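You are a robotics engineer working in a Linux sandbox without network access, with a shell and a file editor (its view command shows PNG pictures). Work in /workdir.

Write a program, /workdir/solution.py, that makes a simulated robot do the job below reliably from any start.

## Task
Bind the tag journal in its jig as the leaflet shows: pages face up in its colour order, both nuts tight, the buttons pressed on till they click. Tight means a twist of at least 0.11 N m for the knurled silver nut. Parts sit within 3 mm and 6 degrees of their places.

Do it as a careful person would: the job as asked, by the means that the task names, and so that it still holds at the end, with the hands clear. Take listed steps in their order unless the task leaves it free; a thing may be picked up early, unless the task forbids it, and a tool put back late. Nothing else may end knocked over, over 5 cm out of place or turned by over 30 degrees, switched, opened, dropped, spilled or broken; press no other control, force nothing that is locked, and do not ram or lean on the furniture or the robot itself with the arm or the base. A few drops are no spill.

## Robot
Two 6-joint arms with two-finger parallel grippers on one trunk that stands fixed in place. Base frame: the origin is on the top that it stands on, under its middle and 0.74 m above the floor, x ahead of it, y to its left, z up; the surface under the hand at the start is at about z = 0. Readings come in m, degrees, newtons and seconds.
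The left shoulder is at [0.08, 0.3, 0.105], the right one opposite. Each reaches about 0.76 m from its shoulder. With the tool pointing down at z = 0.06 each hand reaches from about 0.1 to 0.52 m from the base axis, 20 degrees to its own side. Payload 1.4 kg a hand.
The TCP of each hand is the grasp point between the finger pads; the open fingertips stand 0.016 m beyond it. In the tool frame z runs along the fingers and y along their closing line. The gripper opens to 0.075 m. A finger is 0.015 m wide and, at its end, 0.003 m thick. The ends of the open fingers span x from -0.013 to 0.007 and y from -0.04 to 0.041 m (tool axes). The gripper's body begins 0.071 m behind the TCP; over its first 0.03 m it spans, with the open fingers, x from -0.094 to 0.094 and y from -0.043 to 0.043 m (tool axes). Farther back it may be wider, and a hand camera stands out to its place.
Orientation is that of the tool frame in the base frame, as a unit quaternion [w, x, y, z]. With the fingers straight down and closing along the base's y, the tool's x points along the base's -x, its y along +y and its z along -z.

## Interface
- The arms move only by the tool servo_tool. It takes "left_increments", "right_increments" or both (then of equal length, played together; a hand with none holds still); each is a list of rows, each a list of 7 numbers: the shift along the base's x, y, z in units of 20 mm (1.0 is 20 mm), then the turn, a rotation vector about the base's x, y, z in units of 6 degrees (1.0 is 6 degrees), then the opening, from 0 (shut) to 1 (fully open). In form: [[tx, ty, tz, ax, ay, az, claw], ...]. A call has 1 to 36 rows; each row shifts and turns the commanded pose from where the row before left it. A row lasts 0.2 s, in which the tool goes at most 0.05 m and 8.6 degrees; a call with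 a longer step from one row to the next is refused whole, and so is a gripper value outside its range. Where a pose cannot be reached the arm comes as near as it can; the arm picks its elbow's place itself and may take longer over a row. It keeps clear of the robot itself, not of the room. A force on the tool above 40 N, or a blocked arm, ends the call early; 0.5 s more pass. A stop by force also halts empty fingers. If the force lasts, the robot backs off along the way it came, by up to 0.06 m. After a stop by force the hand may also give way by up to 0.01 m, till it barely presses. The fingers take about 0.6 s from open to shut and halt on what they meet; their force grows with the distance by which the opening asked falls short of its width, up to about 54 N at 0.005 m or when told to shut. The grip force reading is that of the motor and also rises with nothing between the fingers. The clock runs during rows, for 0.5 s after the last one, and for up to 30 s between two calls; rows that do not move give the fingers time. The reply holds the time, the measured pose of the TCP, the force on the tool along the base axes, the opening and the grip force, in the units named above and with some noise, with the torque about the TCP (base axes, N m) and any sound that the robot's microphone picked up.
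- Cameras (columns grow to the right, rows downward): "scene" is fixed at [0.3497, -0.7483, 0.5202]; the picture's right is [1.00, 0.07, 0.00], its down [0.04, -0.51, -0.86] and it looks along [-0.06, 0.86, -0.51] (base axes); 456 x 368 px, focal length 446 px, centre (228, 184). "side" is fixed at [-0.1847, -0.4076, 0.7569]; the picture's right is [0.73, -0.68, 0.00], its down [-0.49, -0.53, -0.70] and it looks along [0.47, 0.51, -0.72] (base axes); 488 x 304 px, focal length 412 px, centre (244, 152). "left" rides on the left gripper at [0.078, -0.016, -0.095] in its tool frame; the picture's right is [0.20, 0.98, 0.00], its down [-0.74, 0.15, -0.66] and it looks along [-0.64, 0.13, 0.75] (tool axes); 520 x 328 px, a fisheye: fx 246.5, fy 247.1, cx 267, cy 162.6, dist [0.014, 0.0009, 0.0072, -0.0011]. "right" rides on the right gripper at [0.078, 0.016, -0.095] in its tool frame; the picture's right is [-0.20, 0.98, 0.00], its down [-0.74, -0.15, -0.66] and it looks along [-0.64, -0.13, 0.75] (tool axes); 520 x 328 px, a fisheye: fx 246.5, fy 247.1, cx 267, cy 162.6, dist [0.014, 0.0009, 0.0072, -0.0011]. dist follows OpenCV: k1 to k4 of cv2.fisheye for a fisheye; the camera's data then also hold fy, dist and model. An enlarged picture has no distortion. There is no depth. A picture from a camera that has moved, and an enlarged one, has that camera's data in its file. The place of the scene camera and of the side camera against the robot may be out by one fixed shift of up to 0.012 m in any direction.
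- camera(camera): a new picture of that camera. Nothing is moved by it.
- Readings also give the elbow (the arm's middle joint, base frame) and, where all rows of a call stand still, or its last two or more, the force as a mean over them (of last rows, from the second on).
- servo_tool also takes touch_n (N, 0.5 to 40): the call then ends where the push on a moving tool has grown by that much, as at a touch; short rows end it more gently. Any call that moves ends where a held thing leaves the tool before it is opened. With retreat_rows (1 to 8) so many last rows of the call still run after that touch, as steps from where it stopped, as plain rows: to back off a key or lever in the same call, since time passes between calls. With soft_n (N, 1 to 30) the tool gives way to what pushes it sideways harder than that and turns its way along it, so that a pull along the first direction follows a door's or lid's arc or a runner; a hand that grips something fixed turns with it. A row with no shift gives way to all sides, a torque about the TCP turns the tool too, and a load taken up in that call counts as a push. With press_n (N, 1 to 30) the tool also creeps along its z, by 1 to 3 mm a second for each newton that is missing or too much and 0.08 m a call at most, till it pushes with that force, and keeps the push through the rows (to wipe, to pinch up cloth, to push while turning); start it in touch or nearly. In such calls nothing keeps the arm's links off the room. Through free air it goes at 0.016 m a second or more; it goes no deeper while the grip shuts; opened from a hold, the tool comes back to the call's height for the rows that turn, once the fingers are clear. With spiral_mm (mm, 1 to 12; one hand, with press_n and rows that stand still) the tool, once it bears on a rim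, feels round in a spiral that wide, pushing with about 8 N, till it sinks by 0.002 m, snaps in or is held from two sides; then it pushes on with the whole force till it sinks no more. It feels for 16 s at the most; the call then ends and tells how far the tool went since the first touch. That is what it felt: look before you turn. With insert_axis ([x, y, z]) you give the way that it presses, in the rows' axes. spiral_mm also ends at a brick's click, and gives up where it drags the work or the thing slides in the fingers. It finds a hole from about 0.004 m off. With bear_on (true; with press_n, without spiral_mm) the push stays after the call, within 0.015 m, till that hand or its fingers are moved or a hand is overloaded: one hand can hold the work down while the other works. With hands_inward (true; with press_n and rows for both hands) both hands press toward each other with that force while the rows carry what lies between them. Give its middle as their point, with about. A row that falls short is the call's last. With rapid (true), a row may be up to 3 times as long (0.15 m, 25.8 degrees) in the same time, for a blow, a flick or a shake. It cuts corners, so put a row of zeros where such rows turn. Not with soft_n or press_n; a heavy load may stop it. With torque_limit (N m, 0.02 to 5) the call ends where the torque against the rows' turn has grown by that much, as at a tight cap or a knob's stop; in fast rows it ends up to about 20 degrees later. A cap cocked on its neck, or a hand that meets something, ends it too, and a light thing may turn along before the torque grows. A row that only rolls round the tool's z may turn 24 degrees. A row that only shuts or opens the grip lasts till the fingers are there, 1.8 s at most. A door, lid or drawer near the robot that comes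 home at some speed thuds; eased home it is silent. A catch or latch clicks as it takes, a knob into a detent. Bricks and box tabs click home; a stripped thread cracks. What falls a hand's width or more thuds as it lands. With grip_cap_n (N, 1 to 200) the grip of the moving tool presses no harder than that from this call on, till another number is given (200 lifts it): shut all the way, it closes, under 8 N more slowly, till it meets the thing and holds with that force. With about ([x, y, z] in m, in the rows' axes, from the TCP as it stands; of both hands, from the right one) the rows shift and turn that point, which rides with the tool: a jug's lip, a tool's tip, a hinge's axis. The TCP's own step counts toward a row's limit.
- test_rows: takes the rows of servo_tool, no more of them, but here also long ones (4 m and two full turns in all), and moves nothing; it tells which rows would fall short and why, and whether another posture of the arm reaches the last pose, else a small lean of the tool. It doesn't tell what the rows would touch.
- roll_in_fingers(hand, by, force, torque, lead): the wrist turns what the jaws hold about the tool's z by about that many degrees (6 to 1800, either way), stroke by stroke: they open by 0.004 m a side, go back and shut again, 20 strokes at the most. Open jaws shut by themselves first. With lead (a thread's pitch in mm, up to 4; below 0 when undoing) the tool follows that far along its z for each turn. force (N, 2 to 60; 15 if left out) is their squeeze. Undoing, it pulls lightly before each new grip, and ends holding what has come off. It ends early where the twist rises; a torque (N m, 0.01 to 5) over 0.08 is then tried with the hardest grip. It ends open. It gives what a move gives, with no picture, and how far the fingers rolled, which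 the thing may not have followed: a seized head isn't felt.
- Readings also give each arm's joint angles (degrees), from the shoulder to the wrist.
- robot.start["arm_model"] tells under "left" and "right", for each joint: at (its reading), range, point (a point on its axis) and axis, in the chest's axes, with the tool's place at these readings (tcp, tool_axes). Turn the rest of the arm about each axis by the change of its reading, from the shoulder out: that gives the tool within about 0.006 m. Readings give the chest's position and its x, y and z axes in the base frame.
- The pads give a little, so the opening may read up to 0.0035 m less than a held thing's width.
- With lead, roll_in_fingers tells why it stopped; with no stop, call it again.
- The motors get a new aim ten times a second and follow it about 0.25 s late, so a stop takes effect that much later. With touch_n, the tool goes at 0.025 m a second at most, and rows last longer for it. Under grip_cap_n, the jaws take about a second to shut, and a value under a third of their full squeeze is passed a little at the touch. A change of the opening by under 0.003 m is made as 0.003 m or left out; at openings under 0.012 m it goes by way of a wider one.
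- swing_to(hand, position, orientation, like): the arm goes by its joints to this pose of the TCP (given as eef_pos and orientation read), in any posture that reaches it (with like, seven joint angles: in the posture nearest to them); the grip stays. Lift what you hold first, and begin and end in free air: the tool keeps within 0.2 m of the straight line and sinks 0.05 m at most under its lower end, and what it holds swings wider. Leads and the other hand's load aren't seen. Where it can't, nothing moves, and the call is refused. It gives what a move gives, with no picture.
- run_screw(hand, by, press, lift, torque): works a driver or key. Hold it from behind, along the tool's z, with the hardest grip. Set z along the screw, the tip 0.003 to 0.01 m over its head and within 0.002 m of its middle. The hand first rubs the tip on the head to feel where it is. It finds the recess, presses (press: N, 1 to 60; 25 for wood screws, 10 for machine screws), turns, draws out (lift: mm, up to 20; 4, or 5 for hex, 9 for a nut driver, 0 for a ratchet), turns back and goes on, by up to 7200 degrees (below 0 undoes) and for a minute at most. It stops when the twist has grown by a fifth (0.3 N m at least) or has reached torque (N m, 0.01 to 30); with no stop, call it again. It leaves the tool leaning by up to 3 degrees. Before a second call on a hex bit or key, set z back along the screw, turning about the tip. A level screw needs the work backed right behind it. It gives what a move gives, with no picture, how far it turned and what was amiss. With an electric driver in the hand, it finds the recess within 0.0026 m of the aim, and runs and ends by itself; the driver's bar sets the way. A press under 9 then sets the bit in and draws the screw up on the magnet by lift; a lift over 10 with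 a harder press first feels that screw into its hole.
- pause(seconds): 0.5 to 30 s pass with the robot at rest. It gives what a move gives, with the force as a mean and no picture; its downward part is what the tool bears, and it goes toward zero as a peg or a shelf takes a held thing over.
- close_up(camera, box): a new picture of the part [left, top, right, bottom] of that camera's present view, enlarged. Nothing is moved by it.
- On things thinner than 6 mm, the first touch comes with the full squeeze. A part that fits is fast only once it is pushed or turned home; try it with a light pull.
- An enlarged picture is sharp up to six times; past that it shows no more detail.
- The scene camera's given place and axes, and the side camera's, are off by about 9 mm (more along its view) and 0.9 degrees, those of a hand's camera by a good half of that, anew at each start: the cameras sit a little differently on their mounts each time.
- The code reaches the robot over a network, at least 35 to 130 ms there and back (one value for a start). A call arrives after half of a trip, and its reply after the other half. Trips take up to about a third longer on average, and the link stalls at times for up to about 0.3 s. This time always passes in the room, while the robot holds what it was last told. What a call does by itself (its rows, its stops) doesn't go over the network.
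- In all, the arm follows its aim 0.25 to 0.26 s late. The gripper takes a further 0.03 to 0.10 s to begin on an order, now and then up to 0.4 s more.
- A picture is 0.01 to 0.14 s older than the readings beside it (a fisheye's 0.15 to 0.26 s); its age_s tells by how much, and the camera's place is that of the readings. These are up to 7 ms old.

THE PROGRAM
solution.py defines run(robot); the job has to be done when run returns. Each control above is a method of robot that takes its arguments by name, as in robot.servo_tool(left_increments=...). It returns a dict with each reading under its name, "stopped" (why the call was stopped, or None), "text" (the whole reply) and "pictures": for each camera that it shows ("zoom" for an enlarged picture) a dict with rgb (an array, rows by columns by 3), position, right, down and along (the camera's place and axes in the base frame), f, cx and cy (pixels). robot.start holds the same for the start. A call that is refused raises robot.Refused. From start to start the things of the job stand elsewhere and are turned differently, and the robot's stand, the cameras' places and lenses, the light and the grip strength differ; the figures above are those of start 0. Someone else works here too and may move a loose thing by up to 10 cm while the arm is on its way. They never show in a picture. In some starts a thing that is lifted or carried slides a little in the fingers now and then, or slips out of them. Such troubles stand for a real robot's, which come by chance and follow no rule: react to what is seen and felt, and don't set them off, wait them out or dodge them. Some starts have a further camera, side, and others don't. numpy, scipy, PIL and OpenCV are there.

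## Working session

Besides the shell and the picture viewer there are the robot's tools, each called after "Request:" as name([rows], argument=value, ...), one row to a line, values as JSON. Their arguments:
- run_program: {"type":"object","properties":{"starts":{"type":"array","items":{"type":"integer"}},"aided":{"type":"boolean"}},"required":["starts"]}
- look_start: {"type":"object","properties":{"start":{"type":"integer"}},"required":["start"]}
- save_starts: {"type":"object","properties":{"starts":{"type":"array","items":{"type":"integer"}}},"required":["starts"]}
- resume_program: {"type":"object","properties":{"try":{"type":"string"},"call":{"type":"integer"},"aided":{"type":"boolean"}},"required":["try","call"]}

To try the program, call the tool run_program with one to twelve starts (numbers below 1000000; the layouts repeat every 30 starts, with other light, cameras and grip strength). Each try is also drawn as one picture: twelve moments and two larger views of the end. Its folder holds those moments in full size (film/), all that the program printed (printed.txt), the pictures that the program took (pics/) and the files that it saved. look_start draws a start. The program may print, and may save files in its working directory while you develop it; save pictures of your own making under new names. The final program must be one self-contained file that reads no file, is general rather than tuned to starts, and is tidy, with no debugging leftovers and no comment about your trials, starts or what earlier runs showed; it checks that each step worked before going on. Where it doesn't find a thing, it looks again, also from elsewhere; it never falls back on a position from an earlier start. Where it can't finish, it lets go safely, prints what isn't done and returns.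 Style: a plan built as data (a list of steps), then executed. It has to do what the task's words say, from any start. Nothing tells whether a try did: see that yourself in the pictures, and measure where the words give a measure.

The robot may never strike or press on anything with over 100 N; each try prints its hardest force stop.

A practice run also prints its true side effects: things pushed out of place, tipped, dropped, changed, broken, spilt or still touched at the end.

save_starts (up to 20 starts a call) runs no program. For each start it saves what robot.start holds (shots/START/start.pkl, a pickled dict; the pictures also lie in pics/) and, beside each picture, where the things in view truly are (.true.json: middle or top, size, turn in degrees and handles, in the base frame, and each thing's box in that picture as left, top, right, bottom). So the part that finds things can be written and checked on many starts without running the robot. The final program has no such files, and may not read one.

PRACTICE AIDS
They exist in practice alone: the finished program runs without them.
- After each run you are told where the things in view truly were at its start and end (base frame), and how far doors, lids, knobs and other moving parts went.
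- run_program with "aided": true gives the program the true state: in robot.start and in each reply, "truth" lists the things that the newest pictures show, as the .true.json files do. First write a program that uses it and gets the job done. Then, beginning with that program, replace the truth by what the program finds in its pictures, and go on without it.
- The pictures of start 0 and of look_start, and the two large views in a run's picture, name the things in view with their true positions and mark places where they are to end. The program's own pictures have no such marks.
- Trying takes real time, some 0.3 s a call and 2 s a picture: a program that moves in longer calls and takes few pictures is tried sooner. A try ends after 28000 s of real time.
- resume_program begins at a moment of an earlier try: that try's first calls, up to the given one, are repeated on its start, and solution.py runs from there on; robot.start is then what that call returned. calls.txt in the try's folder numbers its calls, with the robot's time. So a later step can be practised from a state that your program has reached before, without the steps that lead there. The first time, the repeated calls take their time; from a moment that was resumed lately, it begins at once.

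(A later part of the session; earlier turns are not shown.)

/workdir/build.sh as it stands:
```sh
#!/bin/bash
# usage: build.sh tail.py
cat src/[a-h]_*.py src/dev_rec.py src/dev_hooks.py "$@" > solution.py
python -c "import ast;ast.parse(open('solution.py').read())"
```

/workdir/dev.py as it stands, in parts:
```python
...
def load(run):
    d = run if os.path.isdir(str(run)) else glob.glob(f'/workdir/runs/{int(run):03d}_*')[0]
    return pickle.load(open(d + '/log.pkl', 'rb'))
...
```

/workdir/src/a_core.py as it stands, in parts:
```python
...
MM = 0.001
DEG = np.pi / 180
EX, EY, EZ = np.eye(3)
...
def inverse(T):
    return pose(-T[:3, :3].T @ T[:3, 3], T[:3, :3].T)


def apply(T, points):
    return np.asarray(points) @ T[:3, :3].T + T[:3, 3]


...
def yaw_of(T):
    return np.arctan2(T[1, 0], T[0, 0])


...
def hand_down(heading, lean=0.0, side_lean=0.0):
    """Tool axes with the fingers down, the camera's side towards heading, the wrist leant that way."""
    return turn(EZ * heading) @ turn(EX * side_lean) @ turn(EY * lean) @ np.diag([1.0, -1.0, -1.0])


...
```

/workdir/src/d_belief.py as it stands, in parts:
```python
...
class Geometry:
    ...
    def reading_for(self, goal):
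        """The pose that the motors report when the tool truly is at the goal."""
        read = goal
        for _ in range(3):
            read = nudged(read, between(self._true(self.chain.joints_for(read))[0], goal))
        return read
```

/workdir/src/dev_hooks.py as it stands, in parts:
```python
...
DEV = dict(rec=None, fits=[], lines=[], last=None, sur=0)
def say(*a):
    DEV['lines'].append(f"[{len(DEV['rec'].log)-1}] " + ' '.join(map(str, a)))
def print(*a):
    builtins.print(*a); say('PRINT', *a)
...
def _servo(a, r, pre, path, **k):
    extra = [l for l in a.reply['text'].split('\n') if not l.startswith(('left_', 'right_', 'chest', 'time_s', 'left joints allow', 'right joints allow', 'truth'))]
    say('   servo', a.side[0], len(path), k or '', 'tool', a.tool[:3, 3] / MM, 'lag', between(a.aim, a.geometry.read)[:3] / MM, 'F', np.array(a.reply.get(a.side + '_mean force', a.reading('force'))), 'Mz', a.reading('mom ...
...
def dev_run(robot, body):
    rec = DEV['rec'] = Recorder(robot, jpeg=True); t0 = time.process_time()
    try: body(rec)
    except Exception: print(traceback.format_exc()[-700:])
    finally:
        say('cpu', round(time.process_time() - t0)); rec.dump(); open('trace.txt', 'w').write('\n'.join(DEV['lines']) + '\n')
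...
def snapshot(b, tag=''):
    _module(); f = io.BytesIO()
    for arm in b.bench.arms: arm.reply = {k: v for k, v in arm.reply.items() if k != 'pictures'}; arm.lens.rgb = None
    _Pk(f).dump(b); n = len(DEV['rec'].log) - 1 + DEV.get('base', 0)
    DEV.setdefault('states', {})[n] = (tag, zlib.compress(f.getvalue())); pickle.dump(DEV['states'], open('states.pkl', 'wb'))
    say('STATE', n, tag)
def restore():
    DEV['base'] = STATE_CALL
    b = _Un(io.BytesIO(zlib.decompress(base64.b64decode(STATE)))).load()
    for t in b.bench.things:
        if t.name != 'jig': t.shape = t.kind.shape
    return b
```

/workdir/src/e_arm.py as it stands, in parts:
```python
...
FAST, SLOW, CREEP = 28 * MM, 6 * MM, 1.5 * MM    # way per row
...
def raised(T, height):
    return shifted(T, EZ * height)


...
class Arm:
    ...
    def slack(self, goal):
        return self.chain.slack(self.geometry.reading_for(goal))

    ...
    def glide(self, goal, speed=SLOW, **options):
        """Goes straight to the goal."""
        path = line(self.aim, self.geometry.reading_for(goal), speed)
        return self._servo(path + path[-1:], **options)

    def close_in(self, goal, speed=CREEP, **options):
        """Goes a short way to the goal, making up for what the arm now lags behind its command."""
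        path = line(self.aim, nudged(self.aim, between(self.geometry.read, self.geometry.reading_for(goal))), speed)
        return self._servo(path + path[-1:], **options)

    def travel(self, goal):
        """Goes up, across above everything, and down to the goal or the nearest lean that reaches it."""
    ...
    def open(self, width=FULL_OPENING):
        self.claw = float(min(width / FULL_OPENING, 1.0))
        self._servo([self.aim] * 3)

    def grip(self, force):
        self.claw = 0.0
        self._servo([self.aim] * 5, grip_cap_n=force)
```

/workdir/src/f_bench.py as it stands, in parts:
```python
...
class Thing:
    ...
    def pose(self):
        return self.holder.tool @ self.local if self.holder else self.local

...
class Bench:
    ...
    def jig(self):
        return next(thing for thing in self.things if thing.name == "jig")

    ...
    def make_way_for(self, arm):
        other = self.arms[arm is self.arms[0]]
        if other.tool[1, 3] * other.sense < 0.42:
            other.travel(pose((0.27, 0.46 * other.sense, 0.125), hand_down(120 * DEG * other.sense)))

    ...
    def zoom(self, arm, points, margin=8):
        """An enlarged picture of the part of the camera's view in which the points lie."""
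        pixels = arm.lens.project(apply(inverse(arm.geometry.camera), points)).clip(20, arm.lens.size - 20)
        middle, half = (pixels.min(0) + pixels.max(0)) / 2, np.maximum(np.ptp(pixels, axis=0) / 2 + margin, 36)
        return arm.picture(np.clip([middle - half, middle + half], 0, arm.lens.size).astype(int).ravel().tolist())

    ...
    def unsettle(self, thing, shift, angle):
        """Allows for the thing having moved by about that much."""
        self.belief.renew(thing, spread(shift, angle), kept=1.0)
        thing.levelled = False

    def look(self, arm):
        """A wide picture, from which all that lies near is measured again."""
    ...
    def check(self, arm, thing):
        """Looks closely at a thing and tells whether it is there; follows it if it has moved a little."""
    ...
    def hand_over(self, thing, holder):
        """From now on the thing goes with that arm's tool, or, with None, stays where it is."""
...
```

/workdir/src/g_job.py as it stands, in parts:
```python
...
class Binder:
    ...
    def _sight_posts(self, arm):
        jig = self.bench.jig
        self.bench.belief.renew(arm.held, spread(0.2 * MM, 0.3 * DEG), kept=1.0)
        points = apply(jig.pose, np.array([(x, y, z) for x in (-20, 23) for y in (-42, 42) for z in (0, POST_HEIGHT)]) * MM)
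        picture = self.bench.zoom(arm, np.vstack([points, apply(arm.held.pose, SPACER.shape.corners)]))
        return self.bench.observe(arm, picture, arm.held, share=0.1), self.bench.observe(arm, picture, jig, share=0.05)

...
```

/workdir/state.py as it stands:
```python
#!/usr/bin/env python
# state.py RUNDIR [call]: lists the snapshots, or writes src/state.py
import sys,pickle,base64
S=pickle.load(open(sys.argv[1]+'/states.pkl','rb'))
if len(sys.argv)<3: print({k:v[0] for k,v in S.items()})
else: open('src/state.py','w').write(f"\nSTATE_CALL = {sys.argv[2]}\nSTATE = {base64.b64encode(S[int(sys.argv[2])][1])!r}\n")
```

```bash
cd /workdir && cat > src/exp7.py <<'E'

def truth(name='nut'):
    r = DEV['rec'].log[-1][2]
    say('TRUTH', [(t['centre'], t['yaw'], t['tilt']) + tuple((k, v) for k, v in t.items() if k not in ('name','centre','yaw','tilt','size','foot_top_z','box')) for t in r.get('truth', []) if name in t['name']])
def body(robot):
    b = restore(); bench = b.bench; jig = bench.jig; arm = bench.arms[0]
    for t in bench.things: say('THING', t.name, t.pose[:3, 3] / MM, t.pose[:3, 2] * 57, t.levelled, t.fitted)
    nut = max((t for t in bench.things if t.name == 'nut'), key=lambda t: t.pose[1, 3])
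    post = jig.pose @ pose((0, 18 * MM, 0))
    base = yaw_of(pose(rotation=hand_down(0)))
    H = [h for h in range(-90, 360, 5) if arm.slack(pose(post[:3, 3] + EZ * 0.075, hand_down(h * DEG))) > 5 * DEG]
    say('H', H)
    bench.make_way_for(arm)
    arm.open(34 * MM)
    def grasp(): return pose(nut.middle + EZ * 12.5 * MM, hand_down(90 * DEG))
    arm.travel(raised(grasp(), 55 * MM)); bench.look(arm); bench.check(arm, nut); truth()
    arm.glide(raised(grasp(), 20 * MM)); bench.check(arm, nut)
    arm.close_in(grasp()); bench.check(arm, nut)
    arm.close_in(grasp())
    arm.grip(30)
    bench.hand_over(nut, arm); bench.unsettle(nut, 1 * MM, 2 * DEG)
    arm.glide(raised(arm.tool, 28 * MM)); bench.check(arm, nut); truth()
    def goal(height, heading):
        R = hand_down(heading * DEG)
        return pose(post[:3, 3] + EZ * (height + 5.5) * MM - R @ apply(nut.local, nut.shape.middle), R)
    def rel(tag):
        say('REL', tag, apply(inverse(post), nut.middle) / MM - EZ * 5.5, nut.pose[:3, 2] * 57, 'local', apply(nut.local, nut.shape.middle) / MM); truth()
    arm.travel(goal(68, 225)); b._sight_posts(arm); rel('high')
    for h in (60, 55, 52.5):
        arm.close_in(goal(h, 225), CREEP); b._sight_posts(arm); rel(h)
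    snapshot(b, 'nut above')
def run(robot): dev_run(robot, body)
E
./build.sh src/state.py src/exp7.py
```

```text
(no output)
```

Request:
resume_program(try="012_start0", call=466, aided=true)

```text
start 0: the program ran to its end; ended at 731 s after 23 calls; force stops 0; side effects: tags nut0 is still touched; picture: runs/013_start0/film.png
truly, at the start (base frame, m): black tag page middle [0.243, 0.295, 0.02], turned -90.0 degrees; brown spacer strip middle [0.233, 0.18, 0.019], turned -90.0 degrees; pink tag page middle [0.338, -0.195, 0.02], turned -90.0 degrees; brown spacer strip middle [0.233, 0.124, 0.019], turned -90.0 degrees; cream tag page middle [0.433, 0.145, 0.02], turned -90.0 degrees; brown spacer strip middle [0.233, 0.068, 0.019], turned -90.0 degrees; teal tag page middle [0.338, 0.295, 0.02], turned -90.0 degrees; brown spacer strip middle [0.233, 0.012, 0.019], turned -90.0 degrees; yellow tag page middle [0.338, 0.145, 0.02], turned -90.0 degrees; brown spacer strip middle [0.233, -0.044, 0.019], turned -90.0 degrees; purple tag page middle [0.433, 0.295, 0.02], turned -90.0 degrees; brown spacer strip middle [0.233, -0.1, 0.019], turned -90.0 degrees; red front cover middle [0.433, -0.195, 0.022], turned -90.0 degrees; brass binding bar middle [0.233, -0.18, 0.019], turned -90.0 degrees; knurled silver nut middle [0.11, 0.001, 0.006], turned 85.0 degrees; knurled silver nut middle [0.065, -0.1, 0.006], turned 15.0 degrees
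truly, at the end (base frame, m): black tag page middle [0.348, -0.02, 0.016], turned -90.0 degrees; brown spacer strip middle [0.349, 0.034, 0.017], turned -90.0 degrees; pink tag page middle [0.348, -0.02, 0.021], turned -90.0 degrees; brown spacer strip middle [0.348, 0.034, 0.022], turned -89.0 degrees; cream tag page middle [0.348, -0.019, 0.026], turned -90.0 degrees; brown spacer strip middle [0.348, 0.034, 0.027], turned -91.0 degrees; teal tag page middle [0.348, -0.019, 0.032], turned -91.0 degrees; brown spacer strip middle [0.348, 0.034, 0.033], turned -90.0 degrees; yellow tag page middle [0.348, -0.019, 0.037], turned -90.0 degrees; brown spacer strip middle [0.348, 0.034, 0.038], turned -89.0 degrees; purple tag page middle [0.349, -0.02, 0.043], turned -89.0 degrees; brown spacer strip middle [0.348, 0.034, 0.043], turned -90.0 degrees; red front cover middle [0.347, -0.019, 0.05], turned -91.0 degrees; brass binding bar middle [0.349, 0.034, 0.051], turned -91.0 degrees; knurled silver nut middle [0.33, 0.035, 0.069], turned -140.0 degrees; knurled silver nut middle [0.065, -0.1, 0.006], turned 15.0 degrees
```

```bash
cd /workdir && grep -v -E "THING (spacer|.* page)" runs/013_start0/trace.txt | cut -c1-170; tail -3 runs/013_start0/calls.txt; ./show.py 013 1..23 -c 4 -s 0.75
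```

```text
[0] THING jig [347.1  33.9  12.7] [ 0.3  0.0 57.0] True False
[0] THING brass bar [345.9  34.2  49.7] [ 0.4  1.0 57.0] False True
[0] THING nut [112.9   3.3   4.1] [-3.5 -2.0 56.9] False False
[0] THING red cover [346.8  34.7  52.0] [-4.3 -4.7 56.6] False True
[0] THING cream button [ 334.1 -296.9    8.9] [-0.0  0.0 57.0] True False
[0] THING teal button [ 501.4 -258.1    8.9] [ 0.0  0.0 57.0] True False
[0] THING nut [ 64.3 -99.8  -0.0] [ 0.0  0.0 57.0] True False
[0] H [15, 20, 25, 30, 35, 40, 45, 50, 55, 60, 65, 70, 75, 80, 85, 90, 95, 100, 105, 110, 115, 120, 125, 130, 135, 140, 145, 150, 155, 160, 165, 170, 175, 180, 185, 190, 
[1]    servo r 35  tool [ 268.1 -457.7  127.4] lag [-1.7  2.5  2.4] F [ 3.3 -1.9  1.7] Mz -0.05 op 65.6 0.1
[2]    servo l 3  tool [270.3 459.8 124.6] lag [ 0.1 -0.0 -0.4] F [-0.4 -0.6 -0.3] Mz -0.01 op 33.8 0.0
[4]    servo l 44  tool [112.2   3.0  77.6] lag [-0.3 -0.1  0.5] F [0.3 0.1 1.8] Mz -0.01 op 33.8 0.0
[5]      wide l jig True q0.89 sh0.76 chi1 [-0.5  0.5 -0.5  0.0  0.1  0.0] at [347.1  33.9  12.7] L
[6]    obs l nut True q0.91 sh1.00 chi7 [-3.4 -1.4 -4.0  0.2  0.3  0.0] at [109.8   1.9   0.1] 
[6] TRUTH [([0.11, 0.001, 0.006], 85.0, 0), ([0.065, -0.1, 0.006], 15.0, 0)]
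[7]    servo l 8  tool [108.8   1.4  38.5] lag [-0.5 -0.3  0.5] F [ 0.1 -0.3  1.2] Mz -0.04 op 33.8 0.0
[8]    obs l nut True q0.95 sh1.00 chi8 [-1.3 -0.1 -0.5  0.0  0.6 -0.0] at [109.3   1.7  -0.4] 
[9]    servo l 15  tool [110.4   2.8  18.1] lag [0.8 0.8 0.6] F [0.1 1.0 2.1] Mz -0.01 op 33.8 0.0
[10]    obs l nut True q0.92 sh1.00 chi16 [ 1.2  0.1  0.5 -0.2  0.5 -0.1] at [109.7   1.9   0.0] 
[11]    servo l 2  tool [109.4   1.4  16.5] lag [ 1.0  0.2 -0.7] F [ 0.4 -1.9  1.1] Mz 0.04 op 33.8 0.0
[12]    servo l 5 {'grip_cap_n': 30} tool [108.5   1.3  16.4] lag [ 0.1  0.1 -0.7] F [-0.1 -0.2  0.3] Mz 0.0 op 14.9 26.7
[13]    servo l 6  tool [108.7   0.0  42.0] lag [ 0.1 -1.3 -2.4] F [ 0.2 -1.2 -2.9] Mz -0.01 op 14.9 26.4
[14]    obs l nut True q0.94 sh0.83 chi5 [-2.1 -0.4 -0.4 -0.4  0.6  0.0] at [ 0.3 -0.7 16.7] 
[14] TRUTH [([0.109, 0.0, 0.031], 85.0, 0), ([0.065, -0.1, 0.006], 15.0, 0)]
[16]    servo l 42  tool [327.4  35.9  99.7] lag [-1.0  1.3  2.2] F [ 0.5 -0.7  1.6] Mz -0.03 op 14.9 26.1
[17]    obs l nut True q0.96 sh0.83 chi0 [ 0.1  0.0 -0.0 -0.4 -0.6  0.0] at [ 0.2 -0.8 16.7] 
[17]    obs l jig True q0.88 sh0.60 chi6 [ 1.4 -0.7 -0.7 -0.2 -0.2  0.2] at [347.3  33.9  12.6] L
[17] REL high [ 0.9  2.8 70.3] [ 3.0 -0.4 56.9] local [-0.1 -0.6 11.4]
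[17] TRUTH [([0.327, 0.035, 0.089], -141.0, 0), ([0.065, -0.1, 0.006], 15.0, 0)]
[18]    servo l 9  tool [328.3  33.8  88.6] lag [-1.7 -0.0  1.0] F [-1.9  2.0 -0.4] Mz -0.04 op 14.9 26.0
[19]    obs l nut True q0.94 sh0.85 chi0 [ 0.0 -0.0  0.0 -0.2 -0.2  0.0] at [ 0.0 -0.4 16.9] 
[19]    obs l jig True q0.83 sh0.46 chi2 [-0.1 -0.2 -0.3 -0.1 -0.0  0.1] at [347.2  33.8  12.6] L
[19] REL 60 [-0.3  0.6 59.3] [ 3.0 -0.4 56.9] local [-0.2 -0.7 11.4]
[19] TRUTH [([0.33, 0.034, 0.078], -140.0, 0), ([0.065, -0.1, 0.006], 15.0, 0)]
[20]    servo l 4  tool [329.1  33.7  85.1] lag [-1.3 -0.4  1.7] F [-0.9  0.8  0.3] Mz -0.06 op 14.9 26.3
[21]    obs l nut True q0.95 sh0.85 chi0 [ 0.0  0.0 -0.1 -0.2 -0.2  0.0] at [-0.0 -0.4 16.9] 
[21]    obs l jig True q0.72 sh0.42 chi2 [-0.4  0.0  0.0  0.1  0.1 -0.0] at [347.2  33.8  12.6] L
[21] REL 55 [-0.6 -0.2 55.3] [ 2.8 -0.4 56.9] local [-0.2 -0.7 11.4]
[21] TRUTH [([0.33, 0.034, 0.074], -140.0, 0), ([0.065, -0.1, 0.006], 15.0, 0)]
[22]    servo l 3  tool [328.2  34.8  80.1] lag [-1.8 -0.0 -0.5] F [ 4.1 -3.4  1.3] Mz 0.0 op 14.9 26.5
[23]    obs l nut True q0.91 sh0.85 chi0 [ 0.1 -0.0 -0.0 -0.2 -0.1  0.0] at [-0.1 -0.5 17.0] 
[23]    obs l jig True q0.79 sh0.42 chi4 [ 0.5  0.1  0.2 -0.1 -0.1  0.1] at [347.2  33.9  12.6] L
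[23] REL 52.5 [ 0.8  0.4 50.5] [ 2.7 -0.5 56.9] local [-0.2 -0.7 11.4]
[23] TRUTH [([0.33, 0.035, 0.069], -140.0, 0), ([0.065, -0.1, 0.006], 15.0, 0)]
[23] STATE 489 nut above
[23] cpu 1
487 729.8 s close_up
488 731.0 s servo_tool
489 731.1 s close_up
```

View /workdir/pics/m.png

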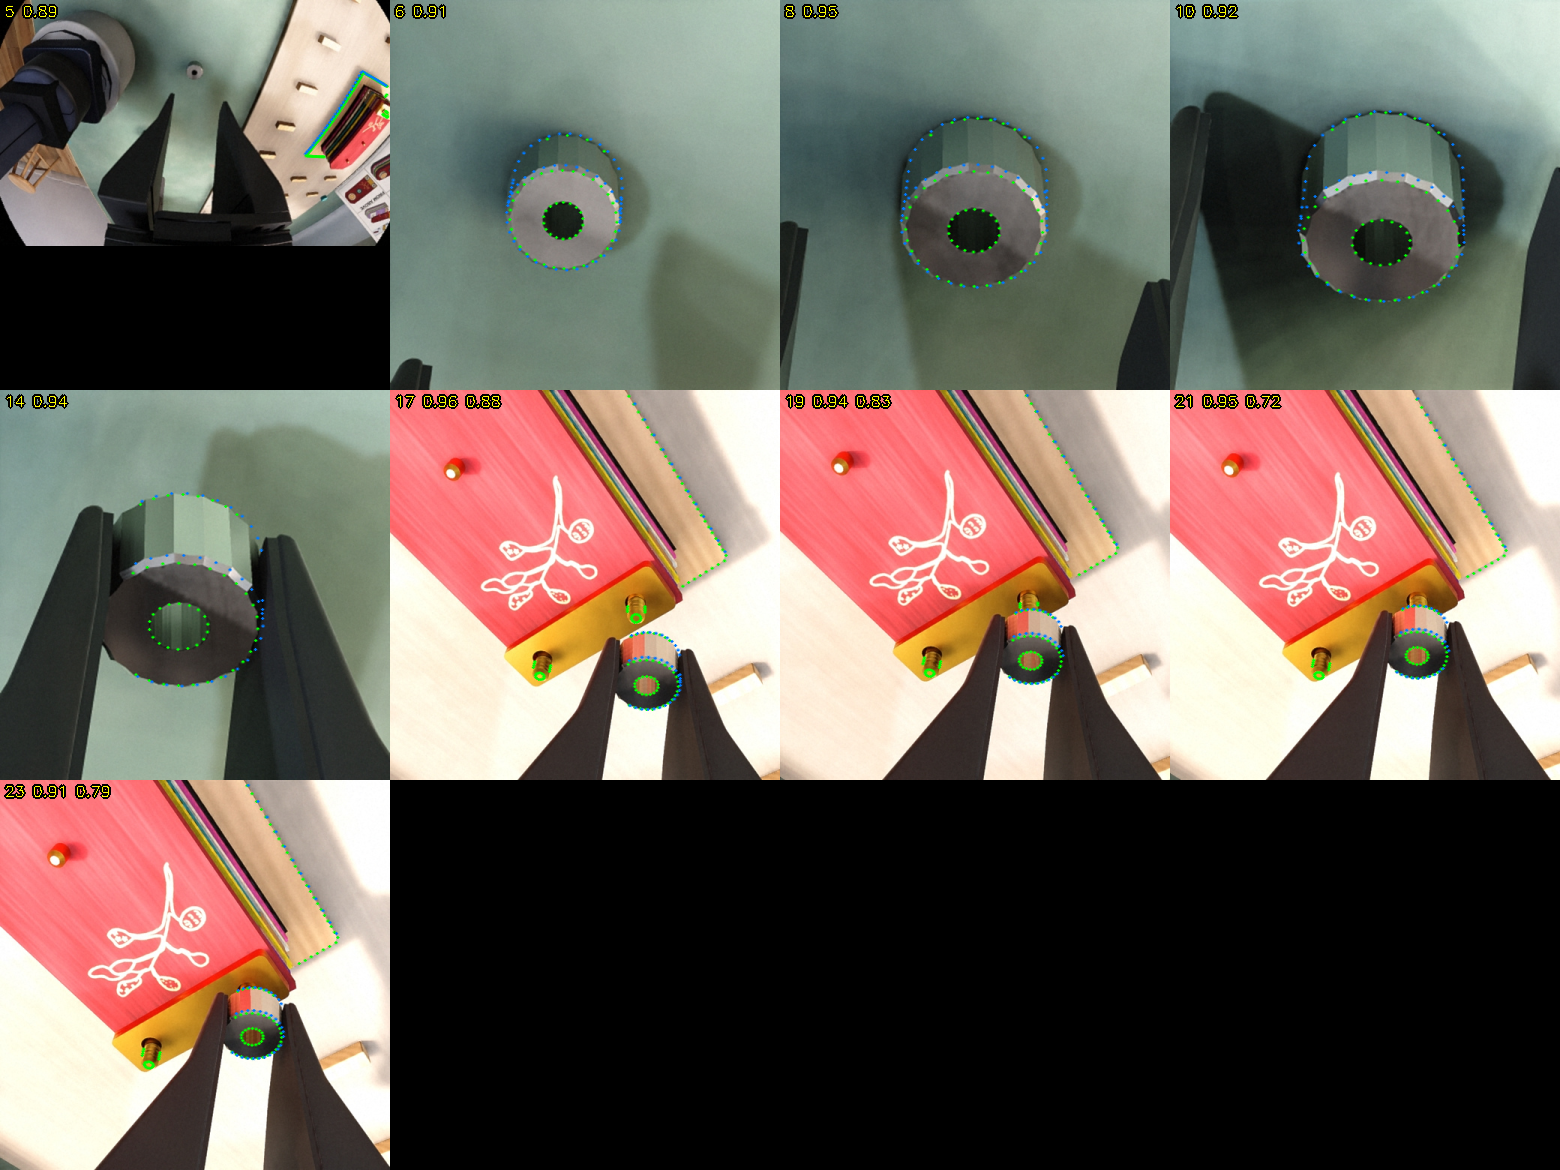

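```bash
cd /workdir && ./state.py runs/013_start0 489 && cat >> src/dev_hooks.py <<'E'
def truth(name='nut'):
    r = DEV['rec'].log[-1][2]
    say('TRUTH', [(t['centre'], t['yaw'], t['tilt']) + tuple((k, v) for k, v in t.items() if k not in ('name','centre','yaw','tilt','size','foot_top_z','box')) for t in r.get('truth', []) if name in t['name']])
E
cat > src/exp8.py <<'E'

def body(robot):
    b = restore(); bench = b.bench; jig = bench.jig; arm = bench.arms[0]; nut = arm.held
    post = jig.pose @ pose((0, 18 * MM, 0))
    mid = apply(nut.local, nut.shape.middle)
    def goal(height, heading):
        R = hand_down(heading * DEG)
        return pose(apply(post, EZ * (height + 5.5) * MM) - R @ mid, R)
    def rel(tag):
        bench.zoom(arm, nut.corners, margin=40)
        say('REL', tag, apply(inverse(post), nut.middle) / MM - EZ * 5.5, 'head', round(yaw_of(arm.tool) / DEG)); truth()
    def stroke(z0, z1, h0, h1, **k):
        n = int(abs(h1 - h0) / 7) + 1
        path = [arm.geometry.reading_for(goal(z, h)) for z, h in zip(np.linspace(z0, z1, n + 1), np.linspace(h0, h1, n + 1))]
        return arm._servo(path[1:] + path[-1:], **k)
    for h in (48, 46, 44):
        arm.glide(goal(h, 225), CREEP / 2); rel(h)
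    for h0 in (225, 175, 125, 75):
        stroke(44, 44, h0, h0 - 50, torque_limit=0.15); rel(h0 - 50)
    arm.open(24 * MM); rel('open')
    for i in range(4):
        stroke(46, 46, 25, 225); rel('back')
        arm.grip(20); rel('grip')
        stroke(45, 44, 225, 25, torque_limit=0.15); rel('turned')
        arm.open(24 * MM)
    snapshot(b, 'some turns')
def run(robot): dev_run(robot, body)
E
./build.sh src/state.py src/exp8.py
```

```text
(no output)
```

Request:
resume_program(try="013_start0", call=489, aided=true)

```text
start 0: the program ran to its end; ended at 819 s after 44 calls; force stops 0; side effects: none; picture: runs/014_start0/film.png
truly, at the start (base frame, m): black tag page middle [0.243, 0.295, 0.02], turned -90.0 degrees; brown spacer strip middle [0.233, 0.18, 0.019], turned -90.0 degrees; pink tag page middle [0.338, -0.195, 0.02], turned -90.0 degrees; brown spacer strip middle [0.233, 0.124, 0.019], turned -90.0 degrees; cream tag page middle [0.433, 0.145, 0.02], turned -90.0 degrees; brown spacer strip middle [0.233, 0.068, 0.019], turned -90.0 degrees; teal tag page middle [0.338, 0.295, 0.02], turned -90.0 degrees; brown spacer strip middle [0.233, 0.012, 0.019], turned -90.0 degrees; yellow tag page middle [0.338, 0.145, 0.02], turned -90.0 degrees; brown spacer strip middle [0.233, -0.044, 0.019], turned -90.0 degrees; purple tag page middle [0.433, 0.295, 0.02], turned -90.0 degrees; brown spacer strip middle [0.233, -0.1, 0.019], turned -90.0 degrees; red front cover middle [0.433, -0.195, 0.022], turned -90.0 degrees; brass binding bar middle [0.233, -0.18, 0.019], turned -90.0 degrees; knurled silver nut middle [0.11, 0.001, 0.006], turned 85.0 degrees; knurled silver nut middle [0.065, -0.1, 0.006], turned 15.0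 degrees
truly, at the end (base frame, m): black tag page middle [0.348, -0.02, 0.016], turned -91.0 degrees; pink tag page middle [0.348, -0.02, 0.021], turned -90.0 degrees; cream tag page middle [0.348, -0.019, 0.027], turned -90.0 degrees; teal tag page middle [0.348, -0.019, 0.032], turned -91.0 degrees; yellow tag page middle [0.347, -0.019, 0.038], turned -91.0 degrees; purple tag page middle [0.349, -0.02, 0.043], turned -90.0 degrees; brown spacer strip middle [0.349, 0.034, 0.043], turned -90.0 degrees; red front cover middle [0.347, -0.019, 0.051], turned -91.0 degrees; brass binding bar middle [0.348, 0.034, 0.051], turned -91.0 degrees; knurled silver nut middle [0.331, 0.034, 0.06], turned -43.0 degrees; knurled silver nut middle [0.065, -0.1, 0.006], turned 15.0 degrees; large cream button middle [0.335, -0.298, 0.014], turned -41.0 degrees; small teal button middle [0.501, -0.259, 0.014], turned -164.0 degrees; back cover middle [0.348, -0.02, 0.036], turned -91.0 degrees; binding board middle [0.348, -0.02, 0.009], turned -90.0 degrees; leaflet middle [0.629, -0.03, 0.133], turned -91.0 degrees
```

```bash
cd /workdir && sed 's/, (\[0.065.*//' runs/014_start0/trace.txt | cut -c1-230
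```

```text
[1]    servo l 5  tool [328.4  34.9  77.7] lag [-0.5  0.6  0.1] F [ 3.0 -2.2  1.5] Mz -0.01 op 14.9 26.4
[2] REL 48 [ 0.6  0.8 47.8] head -135
[2] TRUTH [([0.33, 0.035, 0.066], -140.0, 0)
[3]    servo l 4  tool [328.1  35.2  76.1] lag [-0.7  1.0  0.5] F [ 3.2 -2.3  0.8] Mz 0.02 op 14.9 26.1
[4] REL 46 [ 0.6  0.3 46.6] head -135
[4] TRUTH [([0.33, 0.035, 0.065], -140.0, 0)
[5]    servo l 4  tool [328.5  34.6  73.9] lag [-0.3  0.3  0.4] F [-0.8  0.3  0.0] Mz -0.01 op 14.9 26.1
[6] REL 44 [ 0.3  0.6 44.3] head -135
[6] TRUTH [([0.33, 0.034, 0.063], -140.0, 0)
[7]    servo l 9 {'torque_limit': 0.15} tool [328.7  34.1  73.3] lag [-0.9 -0.4 -0.0] F [-4.9  4.4 -3.0] Mz 0.07 op 14.9 26.4
[8] REL 175 [-0.5  0.8 43.9] head 176
[8] TRUTH [([0.33, 0.034, 0.063], 171.0, 0)
[9]    servo l 9 {'torque_limit': 0.15} tool [328.9  33.6  74.2] lag [-1.1 -0.8  0.7] F [-2.6  2.3 -2.4] Mz 0.07 op 14.9 26.6
[10] REL 125 [-0.2  0.7 44.3] head 126
[10] TRUTH [([0.33, 0.034, 0.063], 120.0, 0)
[11]    servo l 9 {'torque_limit': 0.15} tool [329.5  34.0  73.3] lag [-0.7  0.1 -0.3] F [ 4.9 -4.2  2.9] Mz 0.05 op 14.9 26.4
[12] REL 75 [ 0.1  0.3 43.8] head 76
[12] TRUTH [([0.33, 0.034, 0.062], 70.0, 0)
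[13]    servo l 9 {'torque_limit': 0.15} tool [329.4  33.6  73.5] lag [-0.5  0.3 -0.1] F [ 4.0 -3.8  0.7] Mz 0.09 op 14.9 26.4
[14] REL 25 [-0.1  0.4 43.7] head 26
[14] TRUTH [([0.33, 0.034, 0.062], 20.0, 0)
[15]    servo l 3  tool [329.5  33.1  72.8] lag [-0.5 -0.2 -0.7] F [ 0.2 -0.1  0.2] Mz 0.0 op 23.9 0.0
[16] REL open [-0.0  0.5 43.3] head 26
[16] TRUTH [([0.33, 0.034, 0.062], 20.0, 0)
[17]    servo l 30  tool [328.9  34.9  74.1] lag [ 0.1  0.6 -1.5] F [ 5.7 -4.5  1.9] Mz -0.07 op 23.9 0.0
[18] REL back [ 0.4  0.8 45.1] head -135
[18] TRUTH [([0.33, 0.034, 0.062], 20.0, 0)
[19]    servo l 5 {'grip_cap_n': 20} tool [328.8  34.2  76.0] lag [-0.0 -0.1  0.5] F [ 0.7 -0.8  0.6] Mz -0.02 op 14.2 15.6
[20] REL grip [-0.3  0.2 46.4] head -135
[20] TRUTH [([0.33, 0.034, 0.062], 22.0, 0)
[21]    servo l 30 {'torque_limit': 0.15} tool [329.7  34.3  74.8] lag [-0.2  1.0  1.3] F [ 1.9 -4.2  5.5] Mz 0.07 op 14.2 15.7
[22] REL turned [ 1.4 -1.0 45.1] head 26
[22] TRUTH [([0.33, 0.034, 0.062], -176.0, 0)
[23]    servo l 3  tool [330.9  34.5  73.4] lag [ 1.0  1.2 -0.2] F [-3.0  1.7 -0.1] Mz 0.02 op 24.2 0.1
[24]    servo l 30  tool [328.9  34.5  73.5] lag [ 0.0  0.2 -2.1] F [ 4.1 -4.4 -0.1] Mz -0.05 op 24.2 0.0
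[25] REL back [-0.1  1.2 43.5] head -135
[25] TRUTH [([0.33, 0.034, 0.062], -176.0, 0)
[26]    servo l 5 {'grip_cap_n': 20} tool [328.2  33.9  74.6] lag [-0.6 -0.4 -1.0] F [ 3.6 -3.2  2.1] Mz 0.03 op 15.1 16.4
[27] REL grip [-0.3 -0.1 45.5] head -135
[27] TRUTH [([0.33, 0.034, 0.062], -176.0, 0)
[28]    servo l 30 {'torque_limit': 0.15} tool [330.5  34.5  73.2] lag [ 0.6  1.1 -0.4] F [-4.2  5.5 -0.3] Mz 0.08 op 14.9 16.4
[29] REL turned [ 1.1 -1.4 43.3] head 25
[29] TRUTH [([0.33, 0.034, 0.061], -8.0, 0)
[30]    servo l 3  tool [331.4  34.4  72.9] lag [ 1.5  1.1 -0.7] F [-2.0  1.3  0.4] Mz 0.04 op 23.8 0.1
[31]    servo l 30  tool [329.4  33.9  72.1] lag [ 0.5 -0.4 -3.4] F [ 5.2 -3.8  1.2] Mz -0.05 op 23.8 0.1
[32] REL back [-0.4  0.8 42.7] head -135
[32] TRUTH [([0.33, 0.034, 0.061], -7.0, 0)
[33]    servo l 5 {'grip_cap_n': 20} tool [328.6  33.6  73.4] lag [-0.3 -0.7 -2.2] F [ 2.1 -1.6  0.9] Mz 0.08 op 15.0 16.5
[34] REL grip [-0.5 -0.1 43.8] head -135
[34] TRUTH [([0.33, 0.034, 0.061], -7.0, 0)
[35]    servo l 30 {'torque_limit': 0.15} tool [330.2  34.3  71.8] lag [ 0.3  0.9 -1.8] F [ 2.3 -4.6  4.6] Mz 0.06 op 14.9 16.7
[36] REL turned [ 0.9 -1.2 42.0] head 26
[36] TRUTH [([0.33, 0.034, 0.061], 150.0, 0)
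[37]    servo l 3  tool [330.9  33.4  71.2] lag [ 1.0  0.0 -2.3] F [-2.7  3.2 -0.5] Mz 0.03 op 23.8 0.1
[38]    servo l 30  tool [328.7  34.5  71.0] lag [-0.2  0.1 -4.5] F [ 4.1 -3.6  0.6] Mz -0.06 op 23.8 0.0
[39] REL back [-0.0  0.7 42.0] head -135
[39] TRUTH [([0.33, 0.034, 0.061], 150.0, 0)
[40]    servo l 5 {'grip_cap_n': 20} tool [329.0  33.5  71.7] lag [ 0.2 -0.9 -3.9] F [ 0.6 -0.7  0.3] Mz -0.02 op 14.6 16.0
[41] REL grip [-0.9 -0.0 41.8] head -135
[41] TRUTH [([0.33, 0.034, 0.061], 150.0, 0)
[42]    servo l 30 {'torque_limit': 0.15} tool [329.6  33.6  70.1] lag [-0.3  0.2 -3.4] F [ 0.7 -0.3  1.6] Mz 0.04 op 14.3 16.1
[43] REL turned [ 0.7 -0.8 40.7] head 26
[43] TRUTH [([0.33, 0.034, 0.06], -43.0, 0)
[44]    servo l 3  tool [330.4  33.4  70.4] lag [ 0.4  0.1 -3.2] F [-1.8  1.9 -0.5] Mz 0.08 op 24.3 0.0
[44] STATE 533 some turns
[44] cpu 1
```

```bash
cd /workdir
./state.py runs/014_start0 533 && python - <<'E'
from dev import *
L=load(14); print(L[21][2]['text'][:1500])
E
cat > src/exp8.py <<'E'

def body(robot):
    b = restore(); bench = b.bench; jig = bench.jig; arm = bench.arms[0]; nut = arm.held
    post = jig.pose @ pose((0, 18 * MM, 0))
    mid = apply(nut.local, nut.shape.middle)
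    def goal(height, heading):
        R = hand_down(heading * DEG)
        return pose(apply(post, EZ * (height + 5.5) * MM) - R @ mid, R)
    def rel(tag):
        bench.zoom(arm, nut.corners, margin=40)
        say('REL', tag, apply(inverse(post), nut.middle) / MM - EZ * 5.5, 'head', round(yaw_of(arm.tool) / DEG)); truth()
    def stroke(z0, z1, h0, h1, per=7, **k):
        n = int(abs(h1 - h0) / per) + 1
        path = [arm.geometry.reading_for(goal(z, h)) for z, h in zip(np.linspace(z0, z1, n + 1), np.linspace(h0, h1, n + 1))]
        return arm._servo(path[1:] + path[-1:] * 2, **k)
    head = lambda: (yaw_of(arm.tool) / DEG + 20) % 360 - 20
    for i in range(5):
        arm.aim = arm.geometry.read
        stroke(42.5, 42.5, head(), 225)
        arm.grip(30); rel('grip')
        ok = stroke(42, 41.5, 225, 25, per=6.2, torque_limit=0.06); rel('turned')
        arm.open(24 * MM)
        if not ok: break
    arm.aim = arm.geometry.read
    stroke(42.5, 42.5, head(), 225); rel('back')
    snapshot(b, 'seated')
    arm.grip(200)
    for h in range(225, 25, -10):
        stroke(42, 42, h, h - 10, per=2.1); rel(h - 10)
def run(robot): dev_run(robot, body)
E
./build.sh src/state.py src/exp8.py
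```

```text
time_s: 764.4
left_eef_pos: [0.3295, 0.0371, 0.0773]
left_orientation: [0.006, 0.969, 0.246, -0.006]
left_force: [1.9, -4.2, 5.5]
left_moment: [0.0, 0.1, 0.07]
left_opening: 0.0142
left_finger_force: 15.7
left_joint angles: [50.5, 21.0, 0.0, 90.4, 68.3, 89.0, -101.0]
left_elbow: [0.1331, 0.2119, 0.3519]
right_eef_pos: [0.2715, -0.4575, 0.1241]
right_orientation: [0.009, -0.509, 0.861, 0.012]
right_force: [-0.3, 0.8, -0.8]
right_moment: [-0.01, 0.02, -0.04]
right_opening: 0.0656
right_finger_force: 0.1
right_joint angles: [-28.1, -1.8, 0.0, 106.3, 76.1, 88.4, -89.3]
right_elbow: [0.0699, -0.3051, 0.3689]
left joints allow a turn about the tool's z of: [10.0, -230.0]
chest position: [0.0, -0.0001, 0.1051]
chest axes: [[1.0, 0.0, 0.0], [0.0, 1.0, 0.0], [0.0, 0.0, 1.0]]
```

Request:
resume_program(try="014_start0", call=533, aided=true)

```text
start 0: the program ran to its end; ended at 973 s after 73 calls; force stops 0; side effects: tags nut0 is still touched; picture: runs/015_start0/film.png
truly, at the start (base frame, m): black tag page middle [0.243, 0.295, 0.02], turned -90.0 degrees; brown spacer strip middle [0.233, 0.18, 0.019], turned -90.0 degrees; pink tag page middle [0.338, -0.195, 0.02], turned -90.0 degrees; brown spacer strip middle [0.233, 0.124, 0.019], turned -90.0 degrees; cream tag page middle [0.433, 0.145, 0.02], turned -90.0 degrees; brown spacer strip middle [0.233, 0.068, 0.019], turned -90.0 degrees; teal tag page middle [0.338, 0.295, 0.02], turned -90.0 degrees; brown spacer strip middle [0.233, 0.012, 0.019], turned -90.0 degrees; yellow tag page middle [0.338, 0.145, 0.02], turned -90.0 degrees; brown spacer strip middle [0.233, -0.044, 0.019], turned -90.0 degrees; purple tag page middle [0.433, 0.295, 0.02], turned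 -90.0 degrees; brown spacer strip middle [0.233, -0.1, 0.019], turned -90.0 degrees; red front cover middle [0.433, -0.195, 0.022], turned -90.0 degrees; brass binding bar middle [0.233, -0.18, 0.019], turned -90.0 degrees; knurled silver nut middle [0.11, 0.001, 0.006], turned 85.0 degrees; knurled silver nut middle [0.065, -0.1, 0.006], turned 15.0 degrees
truly, at the end (base frame, m): black tag page middle [0.348, -0.02, 0.016], turned -91.0 degrees; pink tag page middle [0.348, -0.02, 0.021], turned -90.0 degrees; cream tag page middle [0.348, -0.02, 0.027], turned -90.0 degrees; teal tag page middle [0.348, -0.02, 0.032], turned -91.0 degrees; yellow tag page middle [0.347, -0.02, 0.038], turned -91.0 degrees; purple tag page middle [0.348, -0.021, 0.043], turned -91.0 degrees; red front cover middle [0.346, -0.02, 0.051], turned -92.0 degrees; brass binding bar middle [0.348, 0.033, 0.051], turned -92.0 degrees; knurled silver nut middle [0.331, 0.033, 0.058], turned -131.0 degrees; knurled silver nut middle [0.065, -0.1, 0.006], turned 15.0 degrees; large cream button middle [0.335, -0.298, 0.014], turned -41.0 degrees; small teal button middle [0.501, -0.259, 0.014], turned -164.0 degrees; back cover middle [0.348, -0.02, 0.036], turned -91.0 degrees; binding board middle [0.348, -0.02, 0.009], turned -90.0 degrees; leaflet middle [0.629, -0.03, 0.133], turned -91.0 degrees
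```

```bash
cd /workdir && sed 's/, (\[0.065.*//' runs/015_start0/trace.txt | cut -c1-330 | awk '/TRUTH/{printf " %s %s\n",$5,$6; next} /REL/{printf "%s",$0; next} {print}'
```

```text
[1]    servo l 31  tool [328.3  34.3  69.5] lag [-0.6 -0.1 -2.6] F [ 4.2 -3.5  0.2] Mz -0.04 op 24.3 0.0
[2]    servo l 5 {'grip_cap_n': 30} tool [329.9  34.0  69.7] lag [ 1.0 -0.4 -2.4] F [ 2.1 -2.5  0.1] Mz -0.01 op 14.9 32.0
[3] REL grip [-0.7  0.1 40.0] head -136 0.06], -42.0,
[4]    servo l 35 {'torque_limit': 0.06} tool [328.8  33.4  68.8] lag [-1.1  0.0 -2.2] F [ 4.2 -4.6  0.2] Mz 0.06 op 14.9 32.2
[5] REL turned [ 0.4 -0.1 39.4] head 25 0.06], 120.0,
[6]    servo l 3  tool [330.0  33.8  68.6] lag [ 0.1  0.4 -2.5] F [ 0.4 -0.1  0.4] Mz 0.03 op 23.9 0.2
[7]    servo l 31  tool [328.0  34.3  71.8] lag [-0.9  0.0 -0.3] F [ 4.0 -4.0  0.4] Mz -0.05 op 23.9 0.1
[8]    servo l 5 {'grip_cap_n': 30} tool [328.9  33.8  72.1] lag [-0.0 -0.5  0.0] F [ 0.7 -0.8  0.4] Mz 0.03 op 14.4 28.6
[9] REL grip [-0.7  1.2 42.8] head -136 0.06], 120.0,
[10]    servo l 35 {'torque_limit': 0.06} tool [329.0  32.9  71.9] lag [-0.9 -0.4  0.8] F [ 3.5 -4.1  2.2] Mz 0.07 op 14.1 26.8
[11] REL turned [ 0.2 -0.4 41.8] head 25 0.059], -85.0,
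[12]    servo l 3  tool [330.6  34.0  71.8] lag [0.8 0.7 0.7] F [-1.9  2.3 -0.8] Mz 0.04 op 24.1 0.1
[13]    servo l 31  tool [327.8  34.2  69.8] lag [-1.1 -0.1 -2.3] F [ 4.1 -4.2  0.8] Mz -0.01 op 24.1 0.1
[14]    servo l 5 {'grip_cap_n': 30} tool [329.0  33.2  70.0] lag [ 0.1 -1.1 -2.1] F [ 3.3 -3.2  0.2] Mz -0.09 op 14.9 26.4
[15] REL grip [-1.7  1.1 40.5] head -136 0.06], -84.0,
[16]    servo l 35 {'torque_limit': 0.06} tool [329.8  33.5  69.2] lag [-0.1  0.1 -1.8] F [ 4.2 -4.5 -0.3] Mz 0.11 op 14.7 31.3
[17] REL turned [ 0.6 -1.2 39.8] head 25 0.059], 82.0,
[18]    servo l 3  tool [329.8  33.7  70.0] lag [-0.1  0.3 -1.1] F [ 3.9 -4.1  0.4] Mz 0.08 op 24.8 0.0
[19]    servo l 31  tool [328.4  32.9  71.6] lag [-0.4 -1.4 -0.5] F [ 1.7 -1.1  0.1] Mz -0.07 op 24.8 0.2
[20]    servo l 5 {'grip_cap_n': 30} tool [328.5  33.2  71.0] lag [-0.3 -1.2 -1.1] F [ 0.2 -0.4  0.4] Mz 0.02 op 14.9 25.9
[21] REL grip [-1.4  1.0 41.3] head -135 0.059], 82.0,
[22]    servo l 35 {'torque_limit': 0.06} tool [328.7  33.0  70.2] lag [-1.2 -0.3 -0.8] F [ 4.2 -4.8  0.2] Mz 0.08 op 14.9 25.7
[23] REL turned [ 0.0  0.2 40.6] head 25 0.059], -118.0,
[24]    servo l 3  tool [329.6  32.2  70.5] lag [-0.3 -1.1 -0.5] F [-0.8  0.8 -1.2] Mz 0.02 op 23.8 0.0
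[25]    servo l 31  tool [327.0  35.1  70.9] lag [-1.9  0.8 -1.2] F [ 5.6 -4.2  0.7] Mz -0.04 op 23.8 0.0
[26]    servo l 5 {'grip_cap_n': 30} tool [328.7  34.1  70.9] lag [-0.2 -0.2 -1.2] F [ 2.7 -2.1  0.9] Mz 0.01 op 14.1 29.0
[27] REL grip [-0.2  1.4 41.6] head -135 0.059], -114.0,
[28]    servo l 35 {'torque_limit': 0.06} tool [328.2  33.3  70.7] lag [-1.7 -0.1 -0.4] F [ 3.4 -3.7  1.3] Mz 0.09 op 14.0 28.5
[29] REL turned [ 0.3  0.7 40.6] head 25 0.058], 48.0,
[30]    servo l 3  tool [329.3  33.7  70.0] lag [-0.6  0.3 -1.1] F [0.4 0.0 0.0] Mz -0.05 op 24.0 0.0
[31]    servo l 31  tool [327.8  34.1  71.5] lag [-1.1 -0.2 -0.6] F [ 0.2 -0.6 -0.6] Mz -0.04 op 24.0 0.0
[32] REL back [-0.7  2.2 42.1] head -136 0.058], 48.0,
[32] STATE 565 seated
[33]    servo l 5 {'grip_cap_n': 200} tool [326.8  32.9  71.9] lag [-2.1 -1.5 -0.1] F [ 4.2 -3.6  1.3] Mz -0.04 op 14.7 54.3
[34]    servo l 7  tool [326.7  33.2  71.8] lag [-2.3 -1.2  0.3] F [ 0.5 -1.1  1.5] Mz 0.03 op 14.7 53.5
[35] REL 215 [-0.9  1.6 42.0] head -145 0.058], 40.0,
[36]    servo l 7  tool [327.2  33.1  71.7] lag [-1.8 -1.4  0.2] F [-0.9  0.9  0.1] Mz 0.08 op 14.7 54.0
[37] REL 205 [-1.4  2.0 42.4] head -155 0.058], 30.0,
[38]    servo l 7  tool [326.8  33.4  71.8] lag [-2.3 -1.1  0.3] F [-4.5  3.3 -0.1] Mz 0.09 op 14.7 53.6
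[39] REL 195 [-0.9  2.3 42.4] head -165 0.058], 20.0,
[40]    servo l 7  tool [326.5  33.4  72.0] lag [-2.7 -1.2  0.4] F [-4.2  3.7  0.4] Mz 0.07 op 14.7 53.7
[41] REL 185 [-1.1  2.6 42.3] head -175 0.058], 10.0,
[42]    servo l 7  tool [326.8  33.9  71.9] lag [-2.5 -0.7  0.4] F [-2.8  2.7 -0.3] Mz 0.09 op 14.7 54.2
[43] REL 175 [-0.7  2.4 42.1] head 175 0.058], 0.0,
[44]    servo l 7  tool [326.9  34.5  71.6] lag [-2.5 -0.2  0.1] F [-4.8  4.5 -0.3] Mz 0.08 op 14.7 54.3
[45] REL 165 [-0.1  2.5 42.3] head 165 0.058], -10.0,
[46]    servo l 7  tool [327.1  34.6  71.9] lag [-2.5 -0.1  0.4] F [-5.3  4.9 -0.2] Mz 0.14 op 14.7 54.3
[47] REL 155 [ 0.0  2.3 42.3] head 155 0.058], -20.0,
[48]    servo l 7  tool [327.4  34.7  71.9] lag [-2.3  0.1  0.4] F [-5.0  5.3 -0.2] Mz 0.13 op 14.7 53.7
[49] REL 145 [-0.0  2.2 42.3] head 145 0.058], -30.0,
[50]    servo l 7  tool [328.2  34.4  73.1] lag [-1.6 -0.1  1.6] F [-4.4  4.9  0.2] Mz 0.08 op 14.7 54.0
[51] REL 135 [-0.0  1.5 43.4] head 135 0.059], -39.0,
[52]    servo l 7  tool [328.0  34.5  72.4] lag [-2.0  0.0  0.8] F [-1.3  2.4  0.4] Mz 0.08 op 14.7 54.1
[53] REL 125 [-0.1  1.9 43.0] head 125 0.059], -49.0,
[54]    servo l 7  tool [328.3  34.5  72.3] lag [-1.7  0.2  0.8] F [ 4.0 -2.5 -0.3] Mz 0.12 op 14.7 54.3
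[55] REL 115 [ 0.5  1.5 42.7] head 115 0.058], -58.0,
[56]    servo l 7  tool [328.8  34.9  72.0] lag [-1.2  0.7  0.4] F [ 5.4 -4.7  0.5] Mz 0.15 op 14.6 53.8
[57] REL 105 [ 0.7  1.3 42.0] head 105 0.058], -68.0,
[58]    servo l 7  tool [329.2  35.0  71.4] lag [-0.9  0.9 -0.1] F [ 4.8 -4.8  0.6] Mz 0.11 op 14.6 53.6
[59] REL 95 [ 0.9  0.8 42.1] head 95 0.058], -77.0,
[60]    servo l 7  tool [329.1  34.6  71.8] lag [-1.1  0.6  0.2] F [ 1.6 -0.2  0.3] Mz 0.08 op 14.6 54.6
[61] REL 85 [ 0.4  1.0 42.8] head 85 0.058], -87.0,
[62]    servo l 7  tool [329.9  33.5  72.2] lag [-0.2 -0.3  0.7] F [ 4.7 -5.0  0.6] Mz 0.05 op 14.0 54.6
[63] REL 75 [-0.0  0.0 42.1] head 75 0.058], -86.0,
[64]    servo l 7  tool [329.5  33.4  71.7] lag [-0.6 -0.4  0.2] F [ 2.2 -0.6  0.0] Mz 0.13 op 13.8 53.6
[65] REL 65 [-0.4  0.6 42.1] head 65 0.058], -92.0,
[66]    servo l 7  tool [329.8  33.2  71.7] lag [-0.4 -0.4  0.1] F [ 0.5  1.1 -0.0] Mz 0.17 op 13.8 54.7
[67] REL 55 [-0.7  0.2 42.1] head 55 0.058], -102.0,
[68]    servo l 7  tool [329.9  32.9  71.3] lag [-0.2 -0.6 -0.2] F [ 4.5 -4.7  0.6] Mz 0.18 op 13.8 54.1
[69] REL 45 [-0.5  0.2 41.8] head 45 0.058], -112.0,
[70]    servo l 7  tool [329.9  32.9  71.2] lag [-0.1 -0.5 -0.3] F [-1.6  2.3 -0.0] Mz 0.13 op 13.8 54.3
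[71] REL 35 [-0.6  0.2 41.8] head 35 0.058], -121.0,
[72]    servo l 7  tool [329.9  32.7  71.7] lag [-0.1 -0.6  0.2] F [ 2.8 -3.1  0.1] Mz 0.2 op 13.8 54.1
[73] REL 25 [-0.5 -0.1 41.9] head 26 0.058], -131.0,
[73] cpu 2
```

```bash
cd /workdir
./state.py runs/015_start0 565 && python - <<'E'
from dev import *
L=load(15); print([l for l in L[72][2]['text'].split('\n') if 'right' not in l][:12])
E
python - <<'E'
s=open('/workdir/src/exp8.py').read()
i=s.index("    for i in range(5):"); j=s.index("def run(")
s=s[:i]+'''    for i in range(3):
        arm.grip(200)
        for h in range(225, 25, -25):
            stroke(41.5, 41.5, h, h - 25, per=4)
            M = [robot.pause(seconds=0.5) for _ in range(3)]
            say('M', [m['left_moment'] for m in M], [l for m in M for l in m['text'].split('\\n') if not l.startswith(('left', 'right', 'chest', 'time'))])
            rel(h - 25)
        arm.open(24 * MM); rel('open')
        stroke(41.5, 41.5, head(), 225); snapshot(b, f'stroke {i}')
'''+s[j:]
open('/workdir/src/exp8.py','w').write(s)
E
./build.sh src/state.py src/exp8.py
```

```text
['time_s: 973.0', 'left_eef_pos: [0.3286, 0.0349, 0.0745]', 'left_orientation: [0.007, 0.97, 0.244, -0.01]', 'left_force: [1.8, -2.7, -1.1]', 'left_mean force: [2.75, -3.09, 0.06]', 'left_moment: [-0.15, 0.0, 0.2]', 'left_opening: 0.0138', 'left_finger_force: 54.1', 'left_joint angles: [50.5, 21.3, 0.0, 90.5, 67.9, 88.6, -101.2]', 'left_elbow: [0.134, 0.21, 0.3509]', "left joints allow a turn about the tool's z of: [10.0, -230.0]", 'chest position: [0.0, -0.0001, 0.1051]']
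```

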